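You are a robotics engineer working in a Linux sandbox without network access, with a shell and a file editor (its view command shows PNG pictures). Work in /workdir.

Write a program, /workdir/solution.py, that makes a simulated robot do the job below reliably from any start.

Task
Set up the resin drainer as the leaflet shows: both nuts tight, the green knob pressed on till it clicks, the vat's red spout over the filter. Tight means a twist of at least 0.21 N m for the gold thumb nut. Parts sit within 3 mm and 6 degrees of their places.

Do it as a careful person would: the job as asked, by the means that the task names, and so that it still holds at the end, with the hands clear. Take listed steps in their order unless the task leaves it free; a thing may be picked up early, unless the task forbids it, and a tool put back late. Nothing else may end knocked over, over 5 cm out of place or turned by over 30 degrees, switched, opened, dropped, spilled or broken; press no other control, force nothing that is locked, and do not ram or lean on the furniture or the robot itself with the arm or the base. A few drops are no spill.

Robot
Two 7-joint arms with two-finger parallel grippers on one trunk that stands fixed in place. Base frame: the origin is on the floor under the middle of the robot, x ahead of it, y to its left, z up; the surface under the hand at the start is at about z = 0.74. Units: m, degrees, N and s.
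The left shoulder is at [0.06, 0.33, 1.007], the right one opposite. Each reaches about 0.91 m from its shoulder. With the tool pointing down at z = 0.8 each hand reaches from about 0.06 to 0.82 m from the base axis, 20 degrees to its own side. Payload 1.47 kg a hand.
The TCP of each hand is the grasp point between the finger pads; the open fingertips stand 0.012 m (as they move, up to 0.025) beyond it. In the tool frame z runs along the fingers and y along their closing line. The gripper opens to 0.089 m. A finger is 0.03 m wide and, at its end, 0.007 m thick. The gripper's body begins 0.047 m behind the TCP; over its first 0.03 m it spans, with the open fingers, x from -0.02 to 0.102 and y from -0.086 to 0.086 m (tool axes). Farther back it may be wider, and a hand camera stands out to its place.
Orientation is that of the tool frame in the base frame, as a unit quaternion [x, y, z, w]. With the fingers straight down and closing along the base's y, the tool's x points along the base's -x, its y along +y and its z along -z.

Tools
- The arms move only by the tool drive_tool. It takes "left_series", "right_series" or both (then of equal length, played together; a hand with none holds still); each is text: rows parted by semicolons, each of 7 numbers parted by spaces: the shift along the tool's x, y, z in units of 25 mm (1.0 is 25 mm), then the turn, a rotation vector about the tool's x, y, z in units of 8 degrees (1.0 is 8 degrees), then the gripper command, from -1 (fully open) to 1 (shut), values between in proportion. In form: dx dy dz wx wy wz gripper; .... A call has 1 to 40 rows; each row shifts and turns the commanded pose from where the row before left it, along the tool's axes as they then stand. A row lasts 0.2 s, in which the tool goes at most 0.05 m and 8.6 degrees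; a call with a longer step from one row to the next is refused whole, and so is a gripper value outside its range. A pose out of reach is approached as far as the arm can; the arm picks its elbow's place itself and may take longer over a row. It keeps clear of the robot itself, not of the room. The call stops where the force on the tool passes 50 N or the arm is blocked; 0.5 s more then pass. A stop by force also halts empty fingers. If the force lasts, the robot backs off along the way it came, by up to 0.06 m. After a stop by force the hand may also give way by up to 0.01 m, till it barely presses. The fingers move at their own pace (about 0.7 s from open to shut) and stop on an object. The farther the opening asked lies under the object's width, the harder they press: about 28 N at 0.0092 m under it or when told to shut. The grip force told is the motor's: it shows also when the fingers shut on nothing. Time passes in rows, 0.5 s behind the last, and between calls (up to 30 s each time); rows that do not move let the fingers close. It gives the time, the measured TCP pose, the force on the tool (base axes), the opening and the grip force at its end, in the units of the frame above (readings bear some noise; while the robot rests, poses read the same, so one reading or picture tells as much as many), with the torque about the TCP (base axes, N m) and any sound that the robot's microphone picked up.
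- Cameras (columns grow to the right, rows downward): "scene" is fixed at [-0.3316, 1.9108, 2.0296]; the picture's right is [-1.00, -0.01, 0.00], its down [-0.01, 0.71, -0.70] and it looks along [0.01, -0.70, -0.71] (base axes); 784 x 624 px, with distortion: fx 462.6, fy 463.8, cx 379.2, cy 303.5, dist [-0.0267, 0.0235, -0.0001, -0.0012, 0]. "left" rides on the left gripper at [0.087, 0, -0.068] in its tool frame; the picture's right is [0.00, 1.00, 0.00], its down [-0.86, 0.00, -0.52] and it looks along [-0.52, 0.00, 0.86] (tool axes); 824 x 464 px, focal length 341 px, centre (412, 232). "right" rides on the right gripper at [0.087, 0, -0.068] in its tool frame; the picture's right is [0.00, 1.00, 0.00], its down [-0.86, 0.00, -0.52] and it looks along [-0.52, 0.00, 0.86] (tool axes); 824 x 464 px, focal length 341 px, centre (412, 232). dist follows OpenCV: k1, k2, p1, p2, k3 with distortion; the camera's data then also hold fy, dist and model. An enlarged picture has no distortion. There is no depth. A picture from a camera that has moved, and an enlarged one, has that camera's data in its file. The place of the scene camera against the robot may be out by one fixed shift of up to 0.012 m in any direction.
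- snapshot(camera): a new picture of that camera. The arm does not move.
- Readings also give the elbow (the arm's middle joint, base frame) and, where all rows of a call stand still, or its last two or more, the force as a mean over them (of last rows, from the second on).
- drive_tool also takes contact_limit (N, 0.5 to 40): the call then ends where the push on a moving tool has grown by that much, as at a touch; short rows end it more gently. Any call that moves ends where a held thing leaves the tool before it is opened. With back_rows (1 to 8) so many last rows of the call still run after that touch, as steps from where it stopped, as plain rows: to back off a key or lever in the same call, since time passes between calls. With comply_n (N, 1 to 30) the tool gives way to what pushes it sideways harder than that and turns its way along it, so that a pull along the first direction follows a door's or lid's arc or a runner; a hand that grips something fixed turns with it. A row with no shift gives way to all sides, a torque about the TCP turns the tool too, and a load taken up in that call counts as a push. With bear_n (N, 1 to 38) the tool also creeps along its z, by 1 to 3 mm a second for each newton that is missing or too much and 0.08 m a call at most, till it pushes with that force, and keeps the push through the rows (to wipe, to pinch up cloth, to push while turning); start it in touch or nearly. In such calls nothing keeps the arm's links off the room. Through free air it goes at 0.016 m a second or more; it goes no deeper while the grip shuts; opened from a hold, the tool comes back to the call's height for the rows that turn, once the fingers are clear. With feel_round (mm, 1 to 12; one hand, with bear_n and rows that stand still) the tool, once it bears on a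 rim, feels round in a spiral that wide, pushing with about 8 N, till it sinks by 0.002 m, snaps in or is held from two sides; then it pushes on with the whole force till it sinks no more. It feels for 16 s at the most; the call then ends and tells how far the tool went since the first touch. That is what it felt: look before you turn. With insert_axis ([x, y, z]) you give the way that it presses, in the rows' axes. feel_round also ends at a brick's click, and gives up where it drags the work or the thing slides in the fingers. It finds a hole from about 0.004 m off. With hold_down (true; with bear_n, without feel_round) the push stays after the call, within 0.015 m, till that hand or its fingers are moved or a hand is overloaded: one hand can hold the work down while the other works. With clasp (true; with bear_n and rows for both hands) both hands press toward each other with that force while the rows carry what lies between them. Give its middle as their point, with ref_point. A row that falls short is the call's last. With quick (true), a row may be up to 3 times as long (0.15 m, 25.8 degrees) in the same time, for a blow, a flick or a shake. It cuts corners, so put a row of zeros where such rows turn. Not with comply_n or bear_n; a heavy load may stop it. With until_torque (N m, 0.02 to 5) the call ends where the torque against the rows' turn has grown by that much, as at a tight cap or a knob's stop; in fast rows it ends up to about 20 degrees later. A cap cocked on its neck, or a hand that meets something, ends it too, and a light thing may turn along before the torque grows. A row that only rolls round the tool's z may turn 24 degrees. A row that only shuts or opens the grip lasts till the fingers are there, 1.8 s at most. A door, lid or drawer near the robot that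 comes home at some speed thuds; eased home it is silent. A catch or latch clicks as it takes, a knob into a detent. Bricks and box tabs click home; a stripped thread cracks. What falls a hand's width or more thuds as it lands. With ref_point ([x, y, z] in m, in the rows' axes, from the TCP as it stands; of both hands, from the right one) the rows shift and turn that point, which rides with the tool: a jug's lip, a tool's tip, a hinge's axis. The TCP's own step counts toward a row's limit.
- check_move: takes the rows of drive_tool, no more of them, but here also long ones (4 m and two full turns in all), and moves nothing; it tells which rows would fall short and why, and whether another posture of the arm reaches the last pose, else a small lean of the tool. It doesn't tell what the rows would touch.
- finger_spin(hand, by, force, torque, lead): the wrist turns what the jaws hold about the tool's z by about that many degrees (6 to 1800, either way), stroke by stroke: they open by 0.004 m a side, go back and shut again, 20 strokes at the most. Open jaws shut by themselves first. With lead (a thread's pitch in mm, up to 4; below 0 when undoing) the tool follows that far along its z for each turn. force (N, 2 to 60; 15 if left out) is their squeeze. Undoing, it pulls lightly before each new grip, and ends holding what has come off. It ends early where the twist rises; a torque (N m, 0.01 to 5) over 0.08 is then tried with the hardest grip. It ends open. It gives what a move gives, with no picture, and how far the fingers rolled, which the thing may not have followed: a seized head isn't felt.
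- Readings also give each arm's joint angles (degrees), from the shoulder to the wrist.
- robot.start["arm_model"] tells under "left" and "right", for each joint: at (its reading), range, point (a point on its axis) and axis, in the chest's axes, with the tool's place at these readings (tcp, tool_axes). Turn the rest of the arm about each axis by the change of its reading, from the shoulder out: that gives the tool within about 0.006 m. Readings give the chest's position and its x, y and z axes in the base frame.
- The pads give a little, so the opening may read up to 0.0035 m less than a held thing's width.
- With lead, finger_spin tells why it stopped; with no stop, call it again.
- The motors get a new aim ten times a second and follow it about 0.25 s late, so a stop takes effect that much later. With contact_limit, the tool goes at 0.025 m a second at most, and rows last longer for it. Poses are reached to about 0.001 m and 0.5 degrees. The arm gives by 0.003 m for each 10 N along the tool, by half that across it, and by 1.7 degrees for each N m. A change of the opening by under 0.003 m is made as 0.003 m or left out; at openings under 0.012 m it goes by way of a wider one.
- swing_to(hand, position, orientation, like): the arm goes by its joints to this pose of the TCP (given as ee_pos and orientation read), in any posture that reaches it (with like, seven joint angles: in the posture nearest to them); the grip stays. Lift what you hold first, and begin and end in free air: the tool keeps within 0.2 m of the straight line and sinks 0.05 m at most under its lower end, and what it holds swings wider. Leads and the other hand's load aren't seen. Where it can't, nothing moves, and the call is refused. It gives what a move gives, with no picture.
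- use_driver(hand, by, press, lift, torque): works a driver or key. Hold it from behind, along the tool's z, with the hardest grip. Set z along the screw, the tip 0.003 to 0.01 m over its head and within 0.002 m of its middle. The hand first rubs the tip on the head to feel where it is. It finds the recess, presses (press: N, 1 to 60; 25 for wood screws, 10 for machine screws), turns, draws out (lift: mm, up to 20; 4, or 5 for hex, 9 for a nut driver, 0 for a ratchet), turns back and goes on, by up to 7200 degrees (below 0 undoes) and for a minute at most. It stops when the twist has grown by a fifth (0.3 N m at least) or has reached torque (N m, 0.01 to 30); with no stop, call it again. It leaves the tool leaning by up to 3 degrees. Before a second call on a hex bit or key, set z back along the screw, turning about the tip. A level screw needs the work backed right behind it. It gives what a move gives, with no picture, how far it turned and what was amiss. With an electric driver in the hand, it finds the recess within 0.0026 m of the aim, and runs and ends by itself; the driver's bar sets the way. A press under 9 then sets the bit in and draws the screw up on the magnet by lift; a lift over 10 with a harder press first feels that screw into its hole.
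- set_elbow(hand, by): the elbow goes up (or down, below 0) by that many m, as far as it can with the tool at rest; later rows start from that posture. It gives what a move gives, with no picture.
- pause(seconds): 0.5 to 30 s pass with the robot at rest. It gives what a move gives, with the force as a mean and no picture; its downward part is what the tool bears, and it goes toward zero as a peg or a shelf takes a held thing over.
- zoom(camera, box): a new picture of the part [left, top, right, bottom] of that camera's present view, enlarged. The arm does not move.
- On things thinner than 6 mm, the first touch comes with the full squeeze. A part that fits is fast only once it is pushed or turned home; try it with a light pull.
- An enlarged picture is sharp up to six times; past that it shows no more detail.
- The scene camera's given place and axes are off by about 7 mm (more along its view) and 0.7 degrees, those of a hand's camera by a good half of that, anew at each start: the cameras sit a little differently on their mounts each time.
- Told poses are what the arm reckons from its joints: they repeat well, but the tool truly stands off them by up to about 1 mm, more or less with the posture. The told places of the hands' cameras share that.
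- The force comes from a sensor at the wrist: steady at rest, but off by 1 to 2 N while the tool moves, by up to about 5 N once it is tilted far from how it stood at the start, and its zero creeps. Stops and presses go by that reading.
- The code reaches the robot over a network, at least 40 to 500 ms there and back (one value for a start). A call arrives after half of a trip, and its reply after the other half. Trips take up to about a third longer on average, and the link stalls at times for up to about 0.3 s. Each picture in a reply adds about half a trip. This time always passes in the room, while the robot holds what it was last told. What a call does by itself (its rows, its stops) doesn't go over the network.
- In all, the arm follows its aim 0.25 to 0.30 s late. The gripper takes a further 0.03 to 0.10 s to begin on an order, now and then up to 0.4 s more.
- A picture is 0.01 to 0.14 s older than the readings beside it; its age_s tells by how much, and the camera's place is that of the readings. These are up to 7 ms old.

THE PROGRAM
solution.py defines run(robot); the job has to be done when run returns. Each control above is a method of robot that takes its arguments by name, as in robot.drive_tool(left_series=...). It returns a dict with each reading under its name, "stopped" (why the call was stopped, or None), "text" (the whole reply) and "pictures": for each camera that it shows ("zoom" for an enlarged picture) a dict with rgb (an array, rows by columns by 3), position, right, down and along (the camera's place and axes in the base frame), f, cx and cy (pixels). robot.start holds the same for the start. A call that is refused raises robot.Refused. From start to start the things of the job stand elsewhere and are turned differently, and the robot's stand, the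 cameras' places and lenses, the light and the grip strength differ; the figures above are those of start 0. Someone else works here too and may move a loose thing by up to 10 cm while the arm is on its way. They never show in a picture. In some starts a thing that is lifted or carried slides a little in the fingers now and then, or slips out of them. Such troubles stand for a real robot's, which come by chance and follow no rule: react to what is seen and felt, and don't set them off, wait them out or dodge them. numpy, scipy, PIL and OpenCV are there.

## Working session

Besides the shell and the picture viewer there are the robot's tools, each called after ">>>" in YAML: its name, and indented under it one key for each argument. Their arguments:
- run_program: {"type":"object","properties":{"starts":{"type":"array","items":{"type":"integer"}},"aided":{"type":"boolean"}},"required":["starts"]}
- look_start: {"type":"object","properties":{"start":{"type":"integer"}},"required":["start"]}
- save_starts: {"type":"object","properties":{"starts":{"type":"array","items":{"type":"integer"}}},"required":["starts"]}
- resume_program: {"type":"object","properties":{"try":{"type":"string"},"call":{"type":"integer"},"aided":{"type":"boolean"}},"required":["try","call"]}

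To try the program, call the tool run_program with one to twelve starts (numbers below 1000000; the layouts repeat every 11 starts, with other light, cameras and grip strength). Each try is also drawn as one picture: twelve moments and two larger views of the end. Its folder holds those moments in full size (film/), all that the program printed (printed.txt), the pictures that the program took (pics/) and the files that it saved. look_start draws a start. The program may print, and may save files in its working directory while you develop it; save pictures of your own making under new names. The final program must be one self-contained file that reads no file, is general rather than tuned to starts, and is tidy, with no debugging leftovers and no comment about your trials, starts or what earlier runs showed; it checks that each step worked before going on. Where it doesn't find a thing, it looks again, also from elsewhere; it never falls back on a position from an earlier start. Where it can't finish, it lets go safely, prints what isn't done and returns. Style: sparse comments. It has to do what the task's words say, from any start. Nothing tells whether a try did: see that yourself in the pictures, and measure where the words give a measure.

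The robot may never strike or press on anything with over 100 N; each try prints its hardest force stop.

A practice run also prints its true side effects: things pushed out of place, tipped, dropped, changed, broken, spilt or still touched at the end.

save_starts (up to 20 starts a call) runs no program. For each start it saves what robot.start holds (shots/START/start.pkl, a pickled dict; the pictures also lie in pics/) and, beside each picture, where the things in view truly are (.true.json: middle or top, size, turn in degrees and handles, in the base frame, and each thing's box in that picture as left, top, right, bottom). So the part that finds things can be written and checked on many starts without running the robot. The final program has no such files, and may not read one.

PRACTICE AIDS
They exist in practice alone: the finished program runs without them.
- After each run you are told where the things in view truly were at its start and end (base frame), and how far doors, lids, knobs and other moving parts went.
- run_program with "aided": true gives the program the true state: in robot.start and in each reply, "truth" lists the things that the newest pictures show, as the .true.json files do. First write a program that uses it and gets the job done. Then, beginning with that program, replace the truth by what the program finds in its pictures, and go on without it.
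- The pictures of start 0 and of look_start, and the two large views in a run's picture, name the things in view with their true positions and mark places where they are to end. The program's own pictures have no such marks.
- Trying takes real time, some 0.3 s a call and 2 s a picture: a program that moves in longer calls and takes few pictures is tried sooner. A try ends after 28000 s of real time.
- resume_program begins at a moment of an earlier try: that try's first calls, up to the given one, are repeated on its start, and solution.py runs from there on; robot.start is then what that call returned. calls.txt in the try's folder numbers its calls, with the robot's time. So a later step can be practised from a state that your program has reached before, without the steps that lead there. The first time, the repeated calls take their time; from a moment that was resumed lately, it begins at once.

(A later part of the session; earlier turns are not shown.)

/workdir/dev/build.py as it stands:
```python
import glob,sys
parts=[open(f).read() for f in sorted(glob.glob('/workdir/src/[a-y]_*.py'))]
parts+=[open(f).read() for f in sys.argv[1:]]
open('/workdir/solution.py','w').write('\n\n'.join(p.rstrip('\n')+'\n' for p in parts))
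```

```bash
cd /workdir && rm -rf bak/src_1910 && cp -r src bak/src_1910 && python3 dev/build.py dev/debug.py && python3 -c "import solution" && cat dev/t_heights.py
```

```text
import glob,re,sys,collections,numpy as np
OK=collections.defaultdict(list); MISS=collections.defaultdict(list); N=collections.defaultdict(list)
for f in sorted(sum((glob.glob(f'/workdir/runs/{r}_start*/log.txt') for r in sys.argv[1:]),[])):
    name=None; hs=[]; ins=False
    for l in open(f):
        m=re.search(r'> fetch ([a-z]+)',l)
        if m: name=m[1]; hs=[]; ins=False
        if '> insert' in l: ins=True
        if '> set_down' in l: ins=False
        m=re.search(r'< lower height (\S+)',l)
        if m and ins: hs.append(float(m[1]))
        if '< confirm' in l and hs: OK[name].append(hs[-1]); MISS[name]+=hs[:-1]; N[name].append(len(hs)); hs=[]
for n in OK: print(n,'IN',sorted(OK[n]),'\n    before',sorted(round(x) for x in MISS[n]),'\n    touches',sorted(N[n]))
```

>>> run_program:
  starts: [59,65,66,67,68,69,70,71,72,73,74,75]
  aided: true

```text
start 59: the program ran to its end; ended at 776 s after 518 calls; force stops 0; side effects: none; picture: runs/034_start59/film.png
truly, at the start (base frame, m): drainer base middle [0.55, 0.09, 0.761], turned -14.0 degrees; square post middle [0.673, 0.455, 0.837], turned -90.0 degrees; square post middle [0.673, 0.39, 0.837], turned -90.0 degrees; small brown bottle middle [0.916, 0.247, 0.79], turned 89.0 degrees; blue funnel middle [0.836, 0.396, 0.767], turned 145.0 degrees; pink filter middle [0.476, 0.292, 0.759], turned -96.0 degrees; yellow cradle middle [0.43, -0.165, 0.769], turned 71.0 degrees; small black vat middle [0.698, -0.252, 0.754], turned -13.0 degrees; orange scraper middle [0.598, 0.268, 0.808], turned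 -90.0 degrees; red bottle top middle [0.752, 0.488, 0.749], turned 110.0 degrees; wooden spindle middle [0.67, -0.064, 0.812], turned -127.0 degrees; short paper roll middle [0.487, 0.486, 0.795], turned 174.0 degrees; gold thumb nut middle [0.681, -0.428, 0.747], turned -151.0 degrees; green knob middle [0.808, 0.24, 0.749], turned 12.0 degrees; wooden parts block middle [0.628, 0.365, 0.757], turned -90.0 degrees
truly, at the end (base frame, m): drainer base middle [0.55, 0.09, 0.761], turned -14.0 degrees; square post middle [0.649, 0.106, 0.845], turned -106.0 degrees; square post middle [0.471, 0.152, 0.845], turned 164.0 degrees; small brown bottle middle [0.541, 0.051, 0.804], turned 0.0 degrees; blue funnel middle [0.541, 0.051, 0.863], turned 147.0 degrees; pink filter middle [0.542, 0.051, 0.883], turned -102.0 degrees; yellow cradle middle [0.557, 0.116, 0.945], turned -14.0 degrees; small black vat middle [0.558, 0.122, 0.965], turned -14.0 degrees; orange scraper middle [0.428, 0.08, 0.816], turned 166.0 degrees; red bottle top middle [0.473, 0.052, 0.763], turned 96.0 degrees; wooden spindle middle [0.637, 0.027, 0.825], turned -112.0 degrees; short paper roll middle [0.638, 0.026, 0.825], turned 115.0 degrees; gold thumb nut middle [0.649, 0.106, 0.931], turned 167.0 degrees; gold thumb nut middle [0.471, 0.152, 0.931], turned -72.0 degrees; green knob middle [0.637, 0.027, 0.896], turned 14.0 degrees
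405 the nut is not where it was; trying again
776 The drainer is set up.

start 65: the program ran to its end; ended at 1031 s after 642 calls; force stops 0; side effects: none; picture: runs/034_start65/film.png
truly, at the start (base frame, m): drainer base middle [0.598, -0.002, 0.761], turned -10.0 degrees; square post middle [0.692, 0.454, 0.837], turned -92.0 degrees; square post middle [0.689, 0.389, 0.837], turned -92.0 degrees; small brown bottle middle [0.712, 0.176, 0.79], turned -48.0 degrees; blue funnel middle [0.503, 0.448, 0.767], turned -122.0 degrees; pink filter middle [0.539, 0.178, 0.759], turned -163.0 degrees; yellow cradle middle [0.458, -0.187, 0.769], turned 0.0 degrees; small black vat middle [0.684, -0.22, 0.754], turned 179.0 degrees; orange scraper middle [0.609, 0.269, 0.808], turned -92.0 degrees; red bottle top middle [0.909, 0.315, 0.749], turned -44.0 degrees; wooden spindle middle [0.842, 0.106, 0.812], turned 85.0 degrees; short paper roll middle [0.849, 0.528, 0.795], turned -51.0 degrees; gold thumb nut middle [0.517, -0.343, 0.747], turned 6.0 degrees; gold thumb nut middle [0.594, -0.33, 0.747], turned -178.0 degrees; green knob middle [0.764, 0.301, 0.749], turned 169.0 degrees
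truly, at the end (base frame, m): drainer base middle [0.598, -0.002, 0.761], turned -10.0 degrees; square post middle [0.696, 0.021, 0.845], turned 168.0 degrees; square post middle [0.515, 0.054, 0.845], turned -102.0 degrees; small brown bottle middle [0.592, -0.042, 0.804], turned -88.0 degrees; blue funnel middle [0.592, -0.041, 0.863], turned 148.0 degrees; pink filter middle [0.592, -0.041, 0.883], turned -174.0 degrees; yellow cradle middle [0.602, 0.024, 0.945], turned -10.0 degrees; small black vat middle [0.604, 0.029, 0.965], turned -10.0 degrees; orange scraper middle [0.473, -0.02, 0.816], turned 170.0 degrees; red bottle top middle [0.524, -0.045, 0.763], turned -85.0 degrees; wooden spindle middle [0.69, -0.058, 0.825], turned 60.0 degrees; short paper roll middle [0.69, -0.058, 0.825], turned -60.0 degrees; gold thumb nut middle [0.696, 0.021, 0.931], turned -154.0 degrees; gold thumb nut middle [0.514, 0.054, 0.931], turned -129.0 degrees; green knob middle [0.69, -0.058, 0.896], turned 129.0 degrees
607 the nut has slipped out of the fingers; trying again
968 the vat has slipped out of the fingers; trying again
1030 The drainer is set up.

start 66: the program ran to its end; ended at 943 s after 546 calls; force stops 0; side effects: none; picture: runs/034_start66/film.png
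truly, at the start (base frame, m): drainer base middle [0.581, -0.031, 0.761], turned -170.0 degrees; square post middle [0.686, 0.344, 0.837], turned -85.0 degrees; square post middle [0.692, 0.279, 0.837], turned -85.0 degrees; small brown bottle middle [0.667, 0.438, 0.79], turned 94.0 degrees; blue funnel middle [0.833, 0.351, 0.767], turned -92.0 degrees; pink filter middle [0.45, 0.399, 0.759], turned -104.0 degrees; yellow cradle middle [0.48, -0.299, 0.769], turned 39.0 degrees; small black vat middle [0.694, -0.259, 0.754], turned 3.0 degrees; orange scraper middle [0.628, 0.15, 0.808], turned -85.0 degrees; red bottle top middle [0.914, 0.29, 0.749], turned 10.0 degrees; wooden spindle middle [0.493, 0.109, 0.812], turned 172.0 degrees; short paper roll middle [0.468, 0.274, 0.795], turned -84.0 degrees; gold thumb nut middle [0.704, -0.437, 0.747], turned 164.0 degrees; gold thumb nut middle [0.614, -0.451, 0.747], turned -177.0 degrees; green knob middle [0.803, -0.052, 0.749], turned 52.0 degrees
truly, at the end (base frame, m): drainer base middle [0.581, -0.031, 0.761], turned -170.0 degrees; square post middle [0.498, -0.087, 0.846], turned -172.0 degrees; square post middle [0.678, -0.054, 0.845], turned -172.0 degrees; small brown bottle middle [0.575, 0.008, 0.804], turned 29.0 degrees; blue funnel middle [0.575, 0.008, 0.863], turned 159.0 degrees; pink filter middle [0.576, 0.007, 0.883], turned -169.0 degrees; yellow cradle middle [0.586, -0.056, 0.945], turned -169.0 degrees; small black vat middle [0.587, -0.062, 0.966], turned -169.0 degrees; orange scraper middle [0.688, 0.029, 0.816], turned -170.0 degrees; red bottle top middle [0.636, 0.036, 0.763], turned 20.0 degrees; wooden spindle middle [0.476, -0.009, 0.825], turned 152.0 degrees; short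 paper roll middle [0.477, -0.009, 0.825], turned -133.0 degrees; gold thumb nut middle [0.678, -0.054, 0.931], turned -176.0 degrees; gold thumb nut middle [0.498, -0.087, 0.931], turned -152.0 degrees; green knob middle [0.476, -0.009, 0.896], turned 47.0 degrees
942 The drainer is set up.

start 67: the program ran to its end; ended at 1583 s after 948 calls; force stops 0; side effects: none; picture: runs/034_start67/film.png
truly, at the start (base frame, m): drainer base middle [0.654, -0.112, 0.761], turned -89.0 degrees; square post middle [0.599, 0.32, 0.837], turned -77.0 degrees; square post middle [0.614, 0.256, 0.837], turned -77.0 degrees; small brown bottle middle [0.743, 0.164, 0.79], turned -116.0 degrees; blue funnel middle [0.598, 0.402, 0.759], turned 162.0 degrees; pink filter middle [0.909, 0.3, 0.759], turned 156.0 degrees; yellow cradle middle [0.529, -0.397, 0.769], turned -64.0 degrees; small black vat middle [0.895, -0.112, 0.754], turned -74.0 degrees; orange scraper middle [0.568, 0.12, 0.808], turned -77.0 degrees; red bottle top middle [0.629, 0.443, 0.749], turned 176.0 degrees; wooden spindle middle [0.798, 0.29, 0.812], turned 175.0 degrees; short paper roll middle [0.469, 0.011, 0.795], turned 30.0 degrees; gold thumb nut middle [0.668, -0.625, 0.747], turned -87.0 degrees; gold thumb nut middle [0.699, -0.414, 0.747], turned -169.0 degrees; green knob middle [0.811, 0.026, 0.749], turned -7.0 degrees
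truly, at the end (base frame, m): drainer base middle [0.654, -0.112, 0.761], turned -89.0 degrees; square post middle [0.696, -0.202, 0.846], turned -89.0 degrees; square post middle [0.692, -0.019, 0.845], turned -91.0 degrees; small brown bottle middle [0.615, -0.112, 0.804], turned -159.0 degrees; blue funnel middle [0.614, -0.113, 0.863], turned -133.0 degrees; pink filter middle [0.615, -0.113, 0.883], turned 126.0 degrees; yellow cradle middle [0.68, -0.11, 0.946], turned -89.0 degrees; small black vat middle [0.33, 0.16, 0.754], turned -15.0 degrees; orange scraper middle [0.612, 0.006, 0.816], turned -89.0 degrees; red bottle top middle [0.597, -0.047, 0.763], turned 109.0 degrees; wooden spindle middle [0.617, -0.213, 0.825], turned 117.0 degrees; short paper roll middle [0.618, -0.213, 0.825], turned -29.0 degrees; gold thumb nut middle [0.598, -0.162, 0.761], turned 99.0 degrees; gold thumb nut middle [0.692, -0.019, 0.931], turned -118.0 degrees; green knob middle [0.617, -0.213, 0.896], turned -32.0 degrees
525 the cradle has slipped out of the fingers; trying again
880 the nut is not where it was; trying again
917 the nut has slipped out of the fingers; trying again
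994 the nut is nowhere to be seen; trying again
1062 the nut is nowhere to be seen; trying again
1116 the nut is nowhere to be seen; trying again
1199 the nut can't be taken as it lies; trying again
1279 the nut is nowhere to be seen; trying again
1300 the nut can't be taken as it lies; trying again
1327 the nut can't be taken as it lies; trying again
1423 the nut is nowhere to be seen; trying again
1499 the nut is nowhere to be seen; trying again
1578 the nut is nowhere to be seen; trying again
1583 Not done: nut2, vat

start 68: the program ran to its end; ended at 983 s after 574 calls; force stops 0; side effects: none; picture: runs/034_start68/film.png
truly, at the start (base frame, m): drainer base middle [0.55, -0.006, 0.761], turned 175.0 degrees; square post middle [0.673, 0.405, 0.837], turned -90.0 degrees; square post middle [0.673, 0.34, 0.837], turned -90.0 degrees; small brown bottle middle [0.657, 0.493, 0.79], turned -93.0 degrees; blue funnel middle [0.514, 0.443, 0.767], turned 150.0 degrees; pink filter middle [0.384, 0.211, 0.759], turned -179.0 degrees; yellow cradle middle [0.498, -0.355, 0.769], turned -88.0 degrees; small black vat middle [0.664, -0.205, 0.754], turned -72.0 degrees; orange scraper middle [0.598, 0.218, 0.808], turned -90.0 degrees; red bottle top middle [0.793, 0.324, 0.749], turned 118.0 degrees; wooden spindle middle [0.496, 0.122, 0.812], turned 71.0 degrees; short paper roll middle [0.873, 0.049, 0.795], turned 110.0 degrees; gold thumb nut middle [0.598, -0.357, 0.747], turned -23.0 degrees; gold thumb nut middle [0.63, -0.419, 0.747], turned -173.0 degrees; green knob middle [0.888, 0.423, 0.749], turned -111.0 degrees
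truly, at the end (base frame, m): drainer base middle [0.55, -0.006, 0.761], turned 175.0 degrees; square post middle [0.455, -0.038, 0.846], turned -97.0 degrees; square post middle [0.637, -0.054, 0.846], turned 173.0 degrees; small brown bottle middle [0.554, 0.034, 0.804], turned -127.0 degrees; blue funnel middle [0.554, 0.033, 0.863], turned 99.0 degrees; pink filter middle [0.554, 0.033, 0.883], turned 161.0 degrees; yellow cradle middle [0.547, -0.033, 0.945], turned 175.0 degrees; small black vat middle [0.547, -0.039, 0.966], turned 175.0 degrees; orange scraper middle [0.673, 0.023, 0.816], turned 175.0 degrees; red bottle top middle [0.621, 0.044, 0.763], turned 113.0 degrees; wooden spindle middle [0.454, 0.043, 0.825], turned 66.0 degrees; short paper roll middle [0.454, 0.043, 0.825], turned 165.0 degrees; gold thumb nut middle [0.455, -0.038, 0.931], turned 44.0 degrees; gold thumb nut middle [0.637, -0.055, 0.931], turned -106.0 degrees; green knob middle [0.454, 0.043, 0.896], turned -69.0 degrees
983 The drainer is set up.

start 69: the program ran to its end; ended at 1015 s after 664 calls; force stops 0; side effects: none; picture: runs/034_start69/film.png
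truly, at the start (base frame, m): drainer base middle [0.469, -0.026, 0.761], turned 13.0 degrees; square post middle [0.675, 0.328, 0.837], turned -90.0 degrees; square post middle [0.675, 0.263, 0.837], turned -90.0 degrees; small brown bottle middle [0.88, 0.417, 0.79], turned 143.0 degrees; blue funnel middle [0.857, 0.214, 0.767], turned 21.0 degrees; pink filter middle [0.484, 0.177, 0.759], turned -99.0 degrees; yellow cradle middle [0.605, -0.307, 0.769], turned 68.0 degrees; small black vat middle [0.763, -0.01, 0.754], turned -108.0 degrees; orange scraper middle [0.6, 0.141, 0.808], turned -90.0 degrees; red bottle top middle [0.524, 0.427, 0.749], turned -32.0 degrees; wooden spindle middle [0.461, 0.318, 0.812], turned -172.0 degrees; short paper roll middle [0.758, 0.262, 0.795], turned 10.0 degrees; gold thumb nut middle [0.704, -0.509, 0.747], turned -103.0 degrees; green knob middle [0.747, 0.115, 0.749], turned -13.0 degrees
truly, at the end (base frame, m): drainer base middle [0.469, -0.026, 0.761], turned 13.0 degrees; square post middle [0.549, 0.033, 0.845], turned -169.0 degrees; square post middle [0.37, -0.007, 0.845], turned -79.0 degrees; small brown bottle middle [0.477, -0.064, 0.804], turned 56.0 degrees; blue funnel middle [0.478, -0.064, 0.863], turned -40.0 degrees; pink filter middle [0.478, -0.064, 0.883], turned -116.0 degrees; yellow cradle middle [0.463, 0.0, 0.945], turned 13.0 degrees; small black vat middle [0.462, 0.006, 0.966], turned 13.0 degrees; orange scraper middle [0.36, -0.091, 0.816], turned -167.0 degrees; red bottle top middle [0.416, -0.095, 0.763], turned -81.0 degrees; short paper roll middle [0.575, -0.043, 0.825], turned 9.0 degrees; gold thumb nut middle [0.371, -0.007, 0.931], turned -14.0 degrees; gold thumb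 nut middle [0.549, 0.033, 0.931], turned 117.0 degrees; green knob middle [0.575, -0.043, 0.896], turned -41.0 degrees
288 the knob is not seen to sit right; trying again
479 the cradle has slipped out of the fingers; trying again
523 the cradle has slipped out of the fingers; trying again
593 the cradle is not where it was; trying again
1015 The drainer is set up.

start 70: the program ran to its end; ended at 1047 s after 533 calls; force stops 0; side effects: none; picture: runs/034_start70/film.png
truly, at the start (base frame, m): drainer base middle [0.55, 0.09, 0.761], turned -14.0 degrees; square post middle [0.673, 0.455, 0.837], turned -90.0 degrees; square post middle [0.673, 0.39, 0.837], turned -90.0 degrees; small brown bottle middle [0.916, 0.247, 0.79], turned 89.0 degrees; blue funnel middle [0.836, 0.396, 0.767], turned 145.0 degrees; pink filter middle [0.476, 0.292, 0.759], turned -96.0 degrees; yellow cradle middle [0.43, -0.165, 0.769], turned 71.0 degrees; small black vat middle [0.698, -0.252, 0.754], turned -13.0 degrees; orange scraper middle [0.598, 0.267, 0.808], turned -90.0 degrees; red bottle top middle [0.753, 0.488, 0.749], turned 110.0 degrees; wooden spindle middle [0.67, -0.065, 0.812], turned -127.0 degrees; short paper roll middle [0.487, 0.486, 0.795], turned 174.0 degrees; gold thumb nut middle [0.747, -0.44, 0.747], turned 163.0 degrees; gold thumb nut middle [0.68, -0.428, 0.747], turned -151.0 degrees; green knob middle [0.808, 0.24, 0.749], turned 11.0 degrees; wooden parts block middle [0.628, 0.365, 0.757], turned -90.0 degrees
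truly, at the end (base frame, m): drainer base middle [0.55, 0.09, 0.761], turned -14.0 degrees; square post middle [0.649, 0.106, 0.846], turned -107.0 degrees; square post middle [0.471, 0.151, 0.845], turned -106.0 degrees; small brown bottle middle [0.541, 0.051, 0.804], turned -6.0 degrees; blue funnel middle [0.541, 0.05, 0.863], turned 131.0 degrees; pink filter middle [0.541, 0.05, 0.883], turned -95.0 degrees; yellow cradle middle [0.556, 0.115, 0.945], turned -14.0 degrees; small black vat middle [0.557, 0.121, 0.965], turned -14.0 degrees; orange scraper middle [0.426, 0.08, 0.816], turned 165.0 degrees; red bottle top middle [0.473, 0.052, 0.763], turned 96.0 degrees; short paper roll middle [0.637, 0.027, 0.825], turned 98.0 degrees; gold thumb nut middle [0.649, 0.106, 0.931], turned 170.0 degrees; gold thumb nut middle [0.471, 0.151, 0.931], turned -55.0 degrees; green knob middle [0.637, 0.027, 0.896], turned 13.0 degrees
1047 The drainer is set up.

start 71: the program ran to its end; ended at 672 s after 459 calls; force stops 0; side effects: none; picture: runs/034_start71/film.png
truly, at the start (base frame, m): drainer base middle [0.653, 0.051, 0.761], turned -90.0 degrees; square post middle [0.684, 0.45, 0.837], turned -92.0 degrees; square post middle [0.682, 0.385, 0.837], turned -92.0 degrees; small brown bottle middle [0.492, 0.075, 0.79], turned -82.0 degrees; blue funnel middle [0.811, 0.188, 0.767], turned -51.0 degrees; pink filter middle [0.426, 0.189, 0.759], turned 1.0 degrees; yellow cradle middle [0.43, -0.144, 0.769], turned 177.0 degrees; small black vat middle [0.74, -0.198, 0.754], turned 0.0 degrees; orange scraper middle [0.602, 0.265, 0.808], turned -92.0 degrees; red bottle top middle [0.928, 0.384, 0.749], turned 24.0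 degrees; wooden spindle middle [0.473, 0.378, 0.812], turned 60.0 degrees; short paper roll middle [0.616, 0.553, 0.795], turned 132.0 degrees; gold thumb nut middle [0.679, -0.374, 0.747], turned 7.0 degrees; gold thumb nut middle [0.632, -0.142, 0.747], turned 45.0 degrees; green knob middle [0.785, 0.332, 0.749], turned -14.0 degrees
truly, at the end (base frame, m): drainer base middle [0.653, 0.051, 0.761], turned -90.0 degrees; square post middle [0.234, 0.442, 0.75], turned 92.0 degrees; square post middle [0.693, 0.143, 0.845], turned -90.0 degrees; small brown bottle middle [0.614, 0.051, 0.804], turned -97.0 degrees; blue funnel middle [0.614, 0.051, 0.863], turned -66.0 degrees; pink filter middle [0.614, 0.051, 0.883], turned 16.0 degrees; yellow cradle middle [0.43, -0.144, 0.769], turned 177.0 degrees; small black vat middle [0.74, -0.198, 0.754], turned 0.0 degrees; orange scraper middle [0.613, 0.172, 0.816], turned -90.0 degrees; red bottle top middle [0.597, 0.117, 0.763], turned 114.0 degrees; short paper roll middle [0.613, -0.049, 0.825], turned 41.0 degrees; gold thumb nut middle [0.632, -0.142, 0.747], turned 45.0 degrees; green knob middle [0.613, -0.049, 0.896], turned -40.0 degrees
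84 the cap is not where it was; trying again
108 the post has slipped out of the fingers; trying again
474 the post has slipped out of the fingers; trying again
527 the fingers did not close properly on the post; trying again
534 the post is not where it was; trying again
545 the fingers did not close properly on the post; trying again
552 the post is not where it was; trying again
558 the post is not where it was; trying again
566 the post is not where it was; trying again
579 the fingers did not close properly on the post; trying again
587 the post is not where it was; trying again
596 the post is not where it was; trying again
604 the post is not where it was; trying again
608 the post is not where it was; trying again
613 the post is not where it was; trying again
626 the fingers did not close properly on the post; trying again
633 the post is not where it was; trying again
646 the fingers did not close properly on the post; trying again
658 the fingers did not close properly on the post; trying again
667 the fingers did not close properly on the post; trying again
671 Not done: post2, cradle, nut1, nut2, vat

start 72: the program ran to its end; ended at 1291 s after 722 calls; force stops 0; side effects: none; picture: runs/034_start72/film.png
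truly, at the start (base frame, m): drainer base middle [0.671, 0.059, 0.761], turned -94.0 degrees; square post middle [0.673, 0.455, 0.837], turned -90.0 degrees; square post middle [0.673, 0.39, 0.837], turned -90.0 degrees; small brown bottle middle [0.913, 0.184, 0.79], turned -34.0 degrees; blue funnel middle [0.739, 0.495, 0.767], turned 87.0 degrees; pink filter middle [0.412, 0.246, 0.759], turned -161.0 degrees; yellow cradle middle [0.481, -0.26, 0.769], turned -118.0 degrees; small black vat middle [0.671, -0.199, 0.754], turned 1.0 degrees; orange scraper middle [0.598, 0.268, 0.808], turned -90.0 degrees; red bottle top middle [0.596, 0.579, 0.749], turned -169.0 degrees; wooden spindle middle [0.484, 0.424, 0.812], turned 38.0 degrees; short paper roll middle [0.897, 0.376, 0.795], turned -68.0 degrees; gold thumb nut middle [0.658, -0.456, 0.747], turned 143.0 degrees; gold thumb nut middle [0.751, -0.182, 0.747], turned -175.0 degrees; green knob middle [0.491, 0.187, 0.749], turned -15.0 degrees; wooden parts block middle [0.628, 0.365, 0.757], turned -90.0 degrees
truly, at the end (base frame, m): drainer base middle [0.671, 0.059, 0.761], turned -94.0 degrees; square post middle [0.705, -0.036, 0.846], turned 174.0 degrees; square post middle [0.717, 0.148, 0.846], turned -96.0 degrees; small brown bottle middle [0.632, 0.062, 0.804], turned -53.0 degrees; blue funnel middle [0.632, 0.062, 0.863], turned 24.0 degrees; pink filter middle [0.632, 0.061, 0.883], turned 180.0 degrees; yellow cradle middle [0.697, 0.057, 0.945], turned -93.0 degrees; small black vat middle [0.703, 0.057, 0.966], turned -94.0 degrees; orange scraper middle [0.639, 0.18, 0.816], turned -94.0 degrees; red bottle top middle [0.62, 0.129, 0.763], turned 142.0 degrees; wooden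 spindle middle [0.625, -0.039, 0.825], turned -70.0 degrees; short paper roll middle [0.624, -0.04, 0.825], turned -103.0 degrees; gold thumb nut middle [0.717, 0.149, 0.931], turned -137.0 degrees; gold thumb nut middle [0.705, -0.036, 0.932], turned -146.0 degrees; green knob middle [0.625, -0.039, 0.896], turned -79.0 degrees
1291 The drainer is set up.

start 73: the program ran to its end; ended at 808 s after 538 calls; force stops 0; side effects: none; picture: runs/034_start73/film.png
truly, at the start (base frame, m): drainer base middle [0.566, -0.056, 0.761], turned -28.0 degrees; square post middle [0.561, 0.359, 0.837], turned -88.0 degrees; square post middle [0.564, 0.294, 0.837], turned -88.0 degrees; small brown bottle middle [0.843, 0.414, 0.79], turned 58.0 degrees; blue funnel middle [0.39, 0.286, 0.759], turned 34.0 degrees; pink filter middle [0.676, 0.449, 0.759], turned -72.0 degrees; yellow cradle middle [0.426, -0.337, 0.769], turned -158.0 degrees; small black vat middle [0.7, -0.292, 0.754], turned -12.0 degrees; orange scraper middle [0.494, 0.168, 0.808], turned -88.0 degrees; red bottle top middle [0.682, 0.368, 0.749], turned -71.0 degrees; wooden spindle middle [0.927, 0.329, 0.812], turned 158.0 degrees; short paper roll middle [0.734, 0.18, 0.795], turned 133.0 degrees; gold thumb nut middle [0.597, -0.549, 0.747], turned 103.0 degrees; gold thumb nut middle [0.676, -0.471, 0.747], turned -102.0 degrees; green knob middle [0.813, -0.024, 0.749], turned 116.0 degrees; wooden parts block middle [0.52, 0.267, 0.757], turned -88.0 degrees
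truly, at the end (base frame, m): drainer base middle [0.566, -0.056, 0.761], turned -28.0 degrees; square post middle [0.504, 0.023, 0.846], turned -120.0 degrees; square post middle [0.666, -0.064, 0.846], turned -31.0 degrees; small brown bottle middle [0.548, -0.091, 0.804], turned 30.0 degrees; blue funnel middle [0.548, -0.091, 0.863], turned -118.0 degrees; pink filter middle [0.548, -0.091, 0.883], turned -116.0 degrees; yellow cradle middle [0.578, -0.033, 0.945], turned -28.0 degrees; small black vat middle [0.581, -0.027, 0.965], turned -28.0 degrees; orange scraper middle [0.443, -0.035, 0.816], turned -29.0 degrees; red bottle top middle [0.482, -0.073, 0.763], turned -114.0 degrees; wooden spindle middle [0.635, -0.138, 0.825], turned 115.0 degrees; short paper roll middle [0.635, -0.138, 0.825], turned 104.0 degrees; gold thumb nut middle [0.665, -0.065, 0.931], turned 172.0 degrees; gold thumb nut middle [0.504, 0.023, 0.931], turned -53.0 degrees; green knob middle [0.635, -0.138, 0.896], turned 88.0 degrees
442 the cradle is not where it was; trying again
808 The drainer is set up.

start 74: the program ran to its end; ended at 823 s after 509 calls; force stops 0; side effects: none; picture: runs/034_start74/film.png
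truly, at the start (base frame, m): drainer base middle [0.518, -0.156, 0.761], turned -175.0 degrees; square post middle [0.701, 0.208, 0.837], turned -97.0 degrees; square post middle [0.694, 0.143, 0.837], turned -97.0 degrees; small brown bottle middle [0.49, 0.197, 0.79], turned -87.0 degrees; blue funnel middle [0.507, 0.107, 0.767], turned 168.0 degrees; pink filter middle [0.649, 0.392, 0.759], turned -12.0 degrees; yellow cradle middle [0.526, -0.465, 0.769], turned -104.0 degrees; small black vat middle [0.71, -0.376, 0.754], turned -4.0 degrees; orange scraper middle [0.605, 0.03, 0.808], turned -97.0 degrees; red bottle top middle [0.918, 0.275, 0.749], turned -114.0 degrees; wooden spindle middle [0.809, 0.028, 0.812], turned 58.0 degrees; short paper roll middle [0.9, 0.094, 0.795], turned -128.0 degrees; gold thumb nut middle [0.652, -0.558, 0.747], turned -114.0 degrees; gold thumb nut middle [0.667, -0.493, 0.747], turned -150.0 degrees; green knob middle [0.735, -0.137, 0.749], turned -5.0 degrees
truly, at the end (base frame, m): drainer base middle [0.518, -0.156, 0.761], turned -175.0 degrees; square post middle [0.43, -0.204, 0.845], turned -177.0 degrees; square post middle [0.614, -0.188, 0.845], turned -87.0 degrees; small brown bottle middle [0.515, -0.116, 0.804], turned -82.0 degrees; blue funnel middle [0.515, -0.116, 0.863], turned -173.0 degrees; pink filter middle [0.515, -0.116, 0.883], turned -52.0 degrees; yellow cradle middle [0.52, -0.183, 0.945], turned -175.0 degrees; small black vat middle [0.521, -0.189, 0.966], turned -175.0 degrees; orange scraper middle [0.631, -0.107, 0.816], turned -175.0 degrees; red bottle top middle [0.58, -0.095, 0.763], turned -139.0 degrees; wooden spindle middle [0.416, -0.125, 0.825], turned -11.0 degrees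; short paper roll middle [0.416, -0.125, 0.825], turned 175.0 degrees; gold thumb nut middle [0.43, -0.204, 0.931], turned -110.0 degrees; gold thumb nut middle [0.614, -0.188, 0.931], turned -84.0 degrees; green knob middle [0.416, -0.125, 0.896], turned 29.0 degrees
823 The drainer is set up.

start 75: the program ran to its end; ended at 793 s after 502 calls; force stops 0; side effects: none; picture: runs/034_start75/film.png
truly, at the start (base frame, m): drainer base middle [0.467, -0.081, 0.761], turned -15.0 degrees; square post middle [0.69, 0.281, 0.837], turned -81.0 degrees; square post middle [0.699, 0.217, 0.837], turned -81.0 degrees; small brown bottle middle [0.693, -0.062, 0.79], turned -166.0 degrees; blue funnel middle [0.728, 0.358, 0.767], turned -107.0 degrees; pink filter middle [0.478, 0.262, 0.759], turned -49.0 degrees; yellow cradle middle [0.427, -0.365, 0.769], turned -148.0 degrees; small black vat middle [0.702, -0.391, 0.754], turned -14.0 degrees; orange scraper middle [0.644, 0.084, 0.808], turned -81.0 degrees; red bottle top middle [0.495, 0.132, 0.749], turned 94.0 degrees; wooden spindle middle [0.769, -0.007, 0.812], turned -22.0 degrees; short paper roll middle [0.831, 0.334, 0.795], turned -174.0 degrees; gold thumb nut middle [0.651, -0.245, 0.747], turned -28.0 degrees; gold thumb nut middle [0.589, -0.616, 0.747], turned 64.0 degrees; green knob middle [0.818, 0.101, 0.749], turned 89.0 degrees
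truly, at the end (base frame, m): drainer base middle [0.467, -0.081, 0.761], turned -15.0 degrees; square post middle [0.389, -0.018, 0.846], turned -107.0 degrees; square post middle [0.566, -0.066, 0.846], turned -107.0 degrees; small brown bottle middle [0.457, -0.119, 0.804], turned 178.0 degrees; blue funnel middle [0.458, -0.119, 0.863], turned 179.0 degrees; pink filter middle [0.458, -0.119, 0.883], turned -124.0 degrees; yellow cradle middle [0.474, -0.055, 0.945], turned -15.0 degrees; small black vat middle [0.476, -0.049, 0.966], turned -15.0 degrees; orange scraper middle [0.342, -0.088, 0.816], turned 165.0 degrees; red bottle top middle [0.389, -0.118, 0.763], turned 79.0 degrees; short paper roll middle [0.553, -0.146, 0.825], turned 125.0 degrees; gold thumb nut middle [0.389, -0.019, 0.931], turned -20.0 degrees; gold thumb nut middle [0.566, -0.066, 0.931], turned 120.0 degrees; green knob middle [0.553, -0.146, 0.896], turned 59.0 degrees
793 The drainer is set up.
```

```bash
cd /workdir; ls; ls tries 2>/dev/null | tail -20; wc -l src/*.py; cat dev/lg.py
```

```text
__pycache__
bak
dev
log.txt
pics
runs
shots
solution.py
src
start0
   118 src/a_math.py
    87 src/b_kin.py
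   105 src/c_shape.py
   265 src/d_parts.py
   207 src/e_view.py
    71 src/f_clear.py
   239 src/g_plan.py
   127 src/h_rig.py
   250 src/i_fit.py
   305 src/j_world.py
   196 src/k_tactics.py
   422 src/l_worker.py
   221 src/m_job.py
  2613 total
import sys,re
# brief view of a log: lg.py FILE [from to] ; -a all lines
a=[x for x in sys.argv[1:] if x[0]!='-']; full='-a' in sys.argv
lo,hi=(float(a[1]),float(a[2])) if len(a)>2 else (0,1e9)
f=a[0] if a[0].endswith('txt') else f'/workdir/runs/{a[0].replace("_","_start")}/log.txt'
for l in open(f):
    l=l.rstrip()
    try: t=float(l[:6])
    except: print(l); continue
    if not lo<=t<=hi: continue
    l=re.sub(r' +',' ',l); l=re.sub(r'STOP stopped in row (\d+) \(\w+ hand\): (the force on the tool changed|the torque).*?(HEARD|$)',r'STOP\1 \3',l); l=l.replace("{'contact_limit': ",'{').replace(' tilt 0.0/0','').replace(', ',' ').replace(' q ',' ')
    if '-m' not in sys.argv: l=re.sub(r' M \[.*?\]','',l)
    if full: print(l[:190]); continue
    show=any(k in l for k in ('PRINT','< lower','< confirm','< tighten','HEARD','> fetch','< wrench','> search','real ','GONE','faint','SLID','felt','FLIP','NOROUTE','< find'))
    m=re.search(r'(refit|held) v\d+ (\w+) (\w+ )?\[([-\d. ]*)\]',l)
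    if m:
        s=[float(x) for x in m[4].split()]
        T=re.search(r'T\[(.*?)\]',l); T=max(abs(float(x)) for x in T[1].split()) if T else 0
        if m[1]=='refit' and (m[3]!='True ' or s[0]<0.5): show=True
        if m[1]=='held':
            d=max(abs(float(x)) for x in re.search(r' d\[(.*?)\]',l)[1].split())
            show=d>1.5
        if T>3.2 and '-t' in sys.argv: show=True
    if '< find' in l and t<40 and '-f' not in sys.argv: show=False
    if show: print(l[:170])
```

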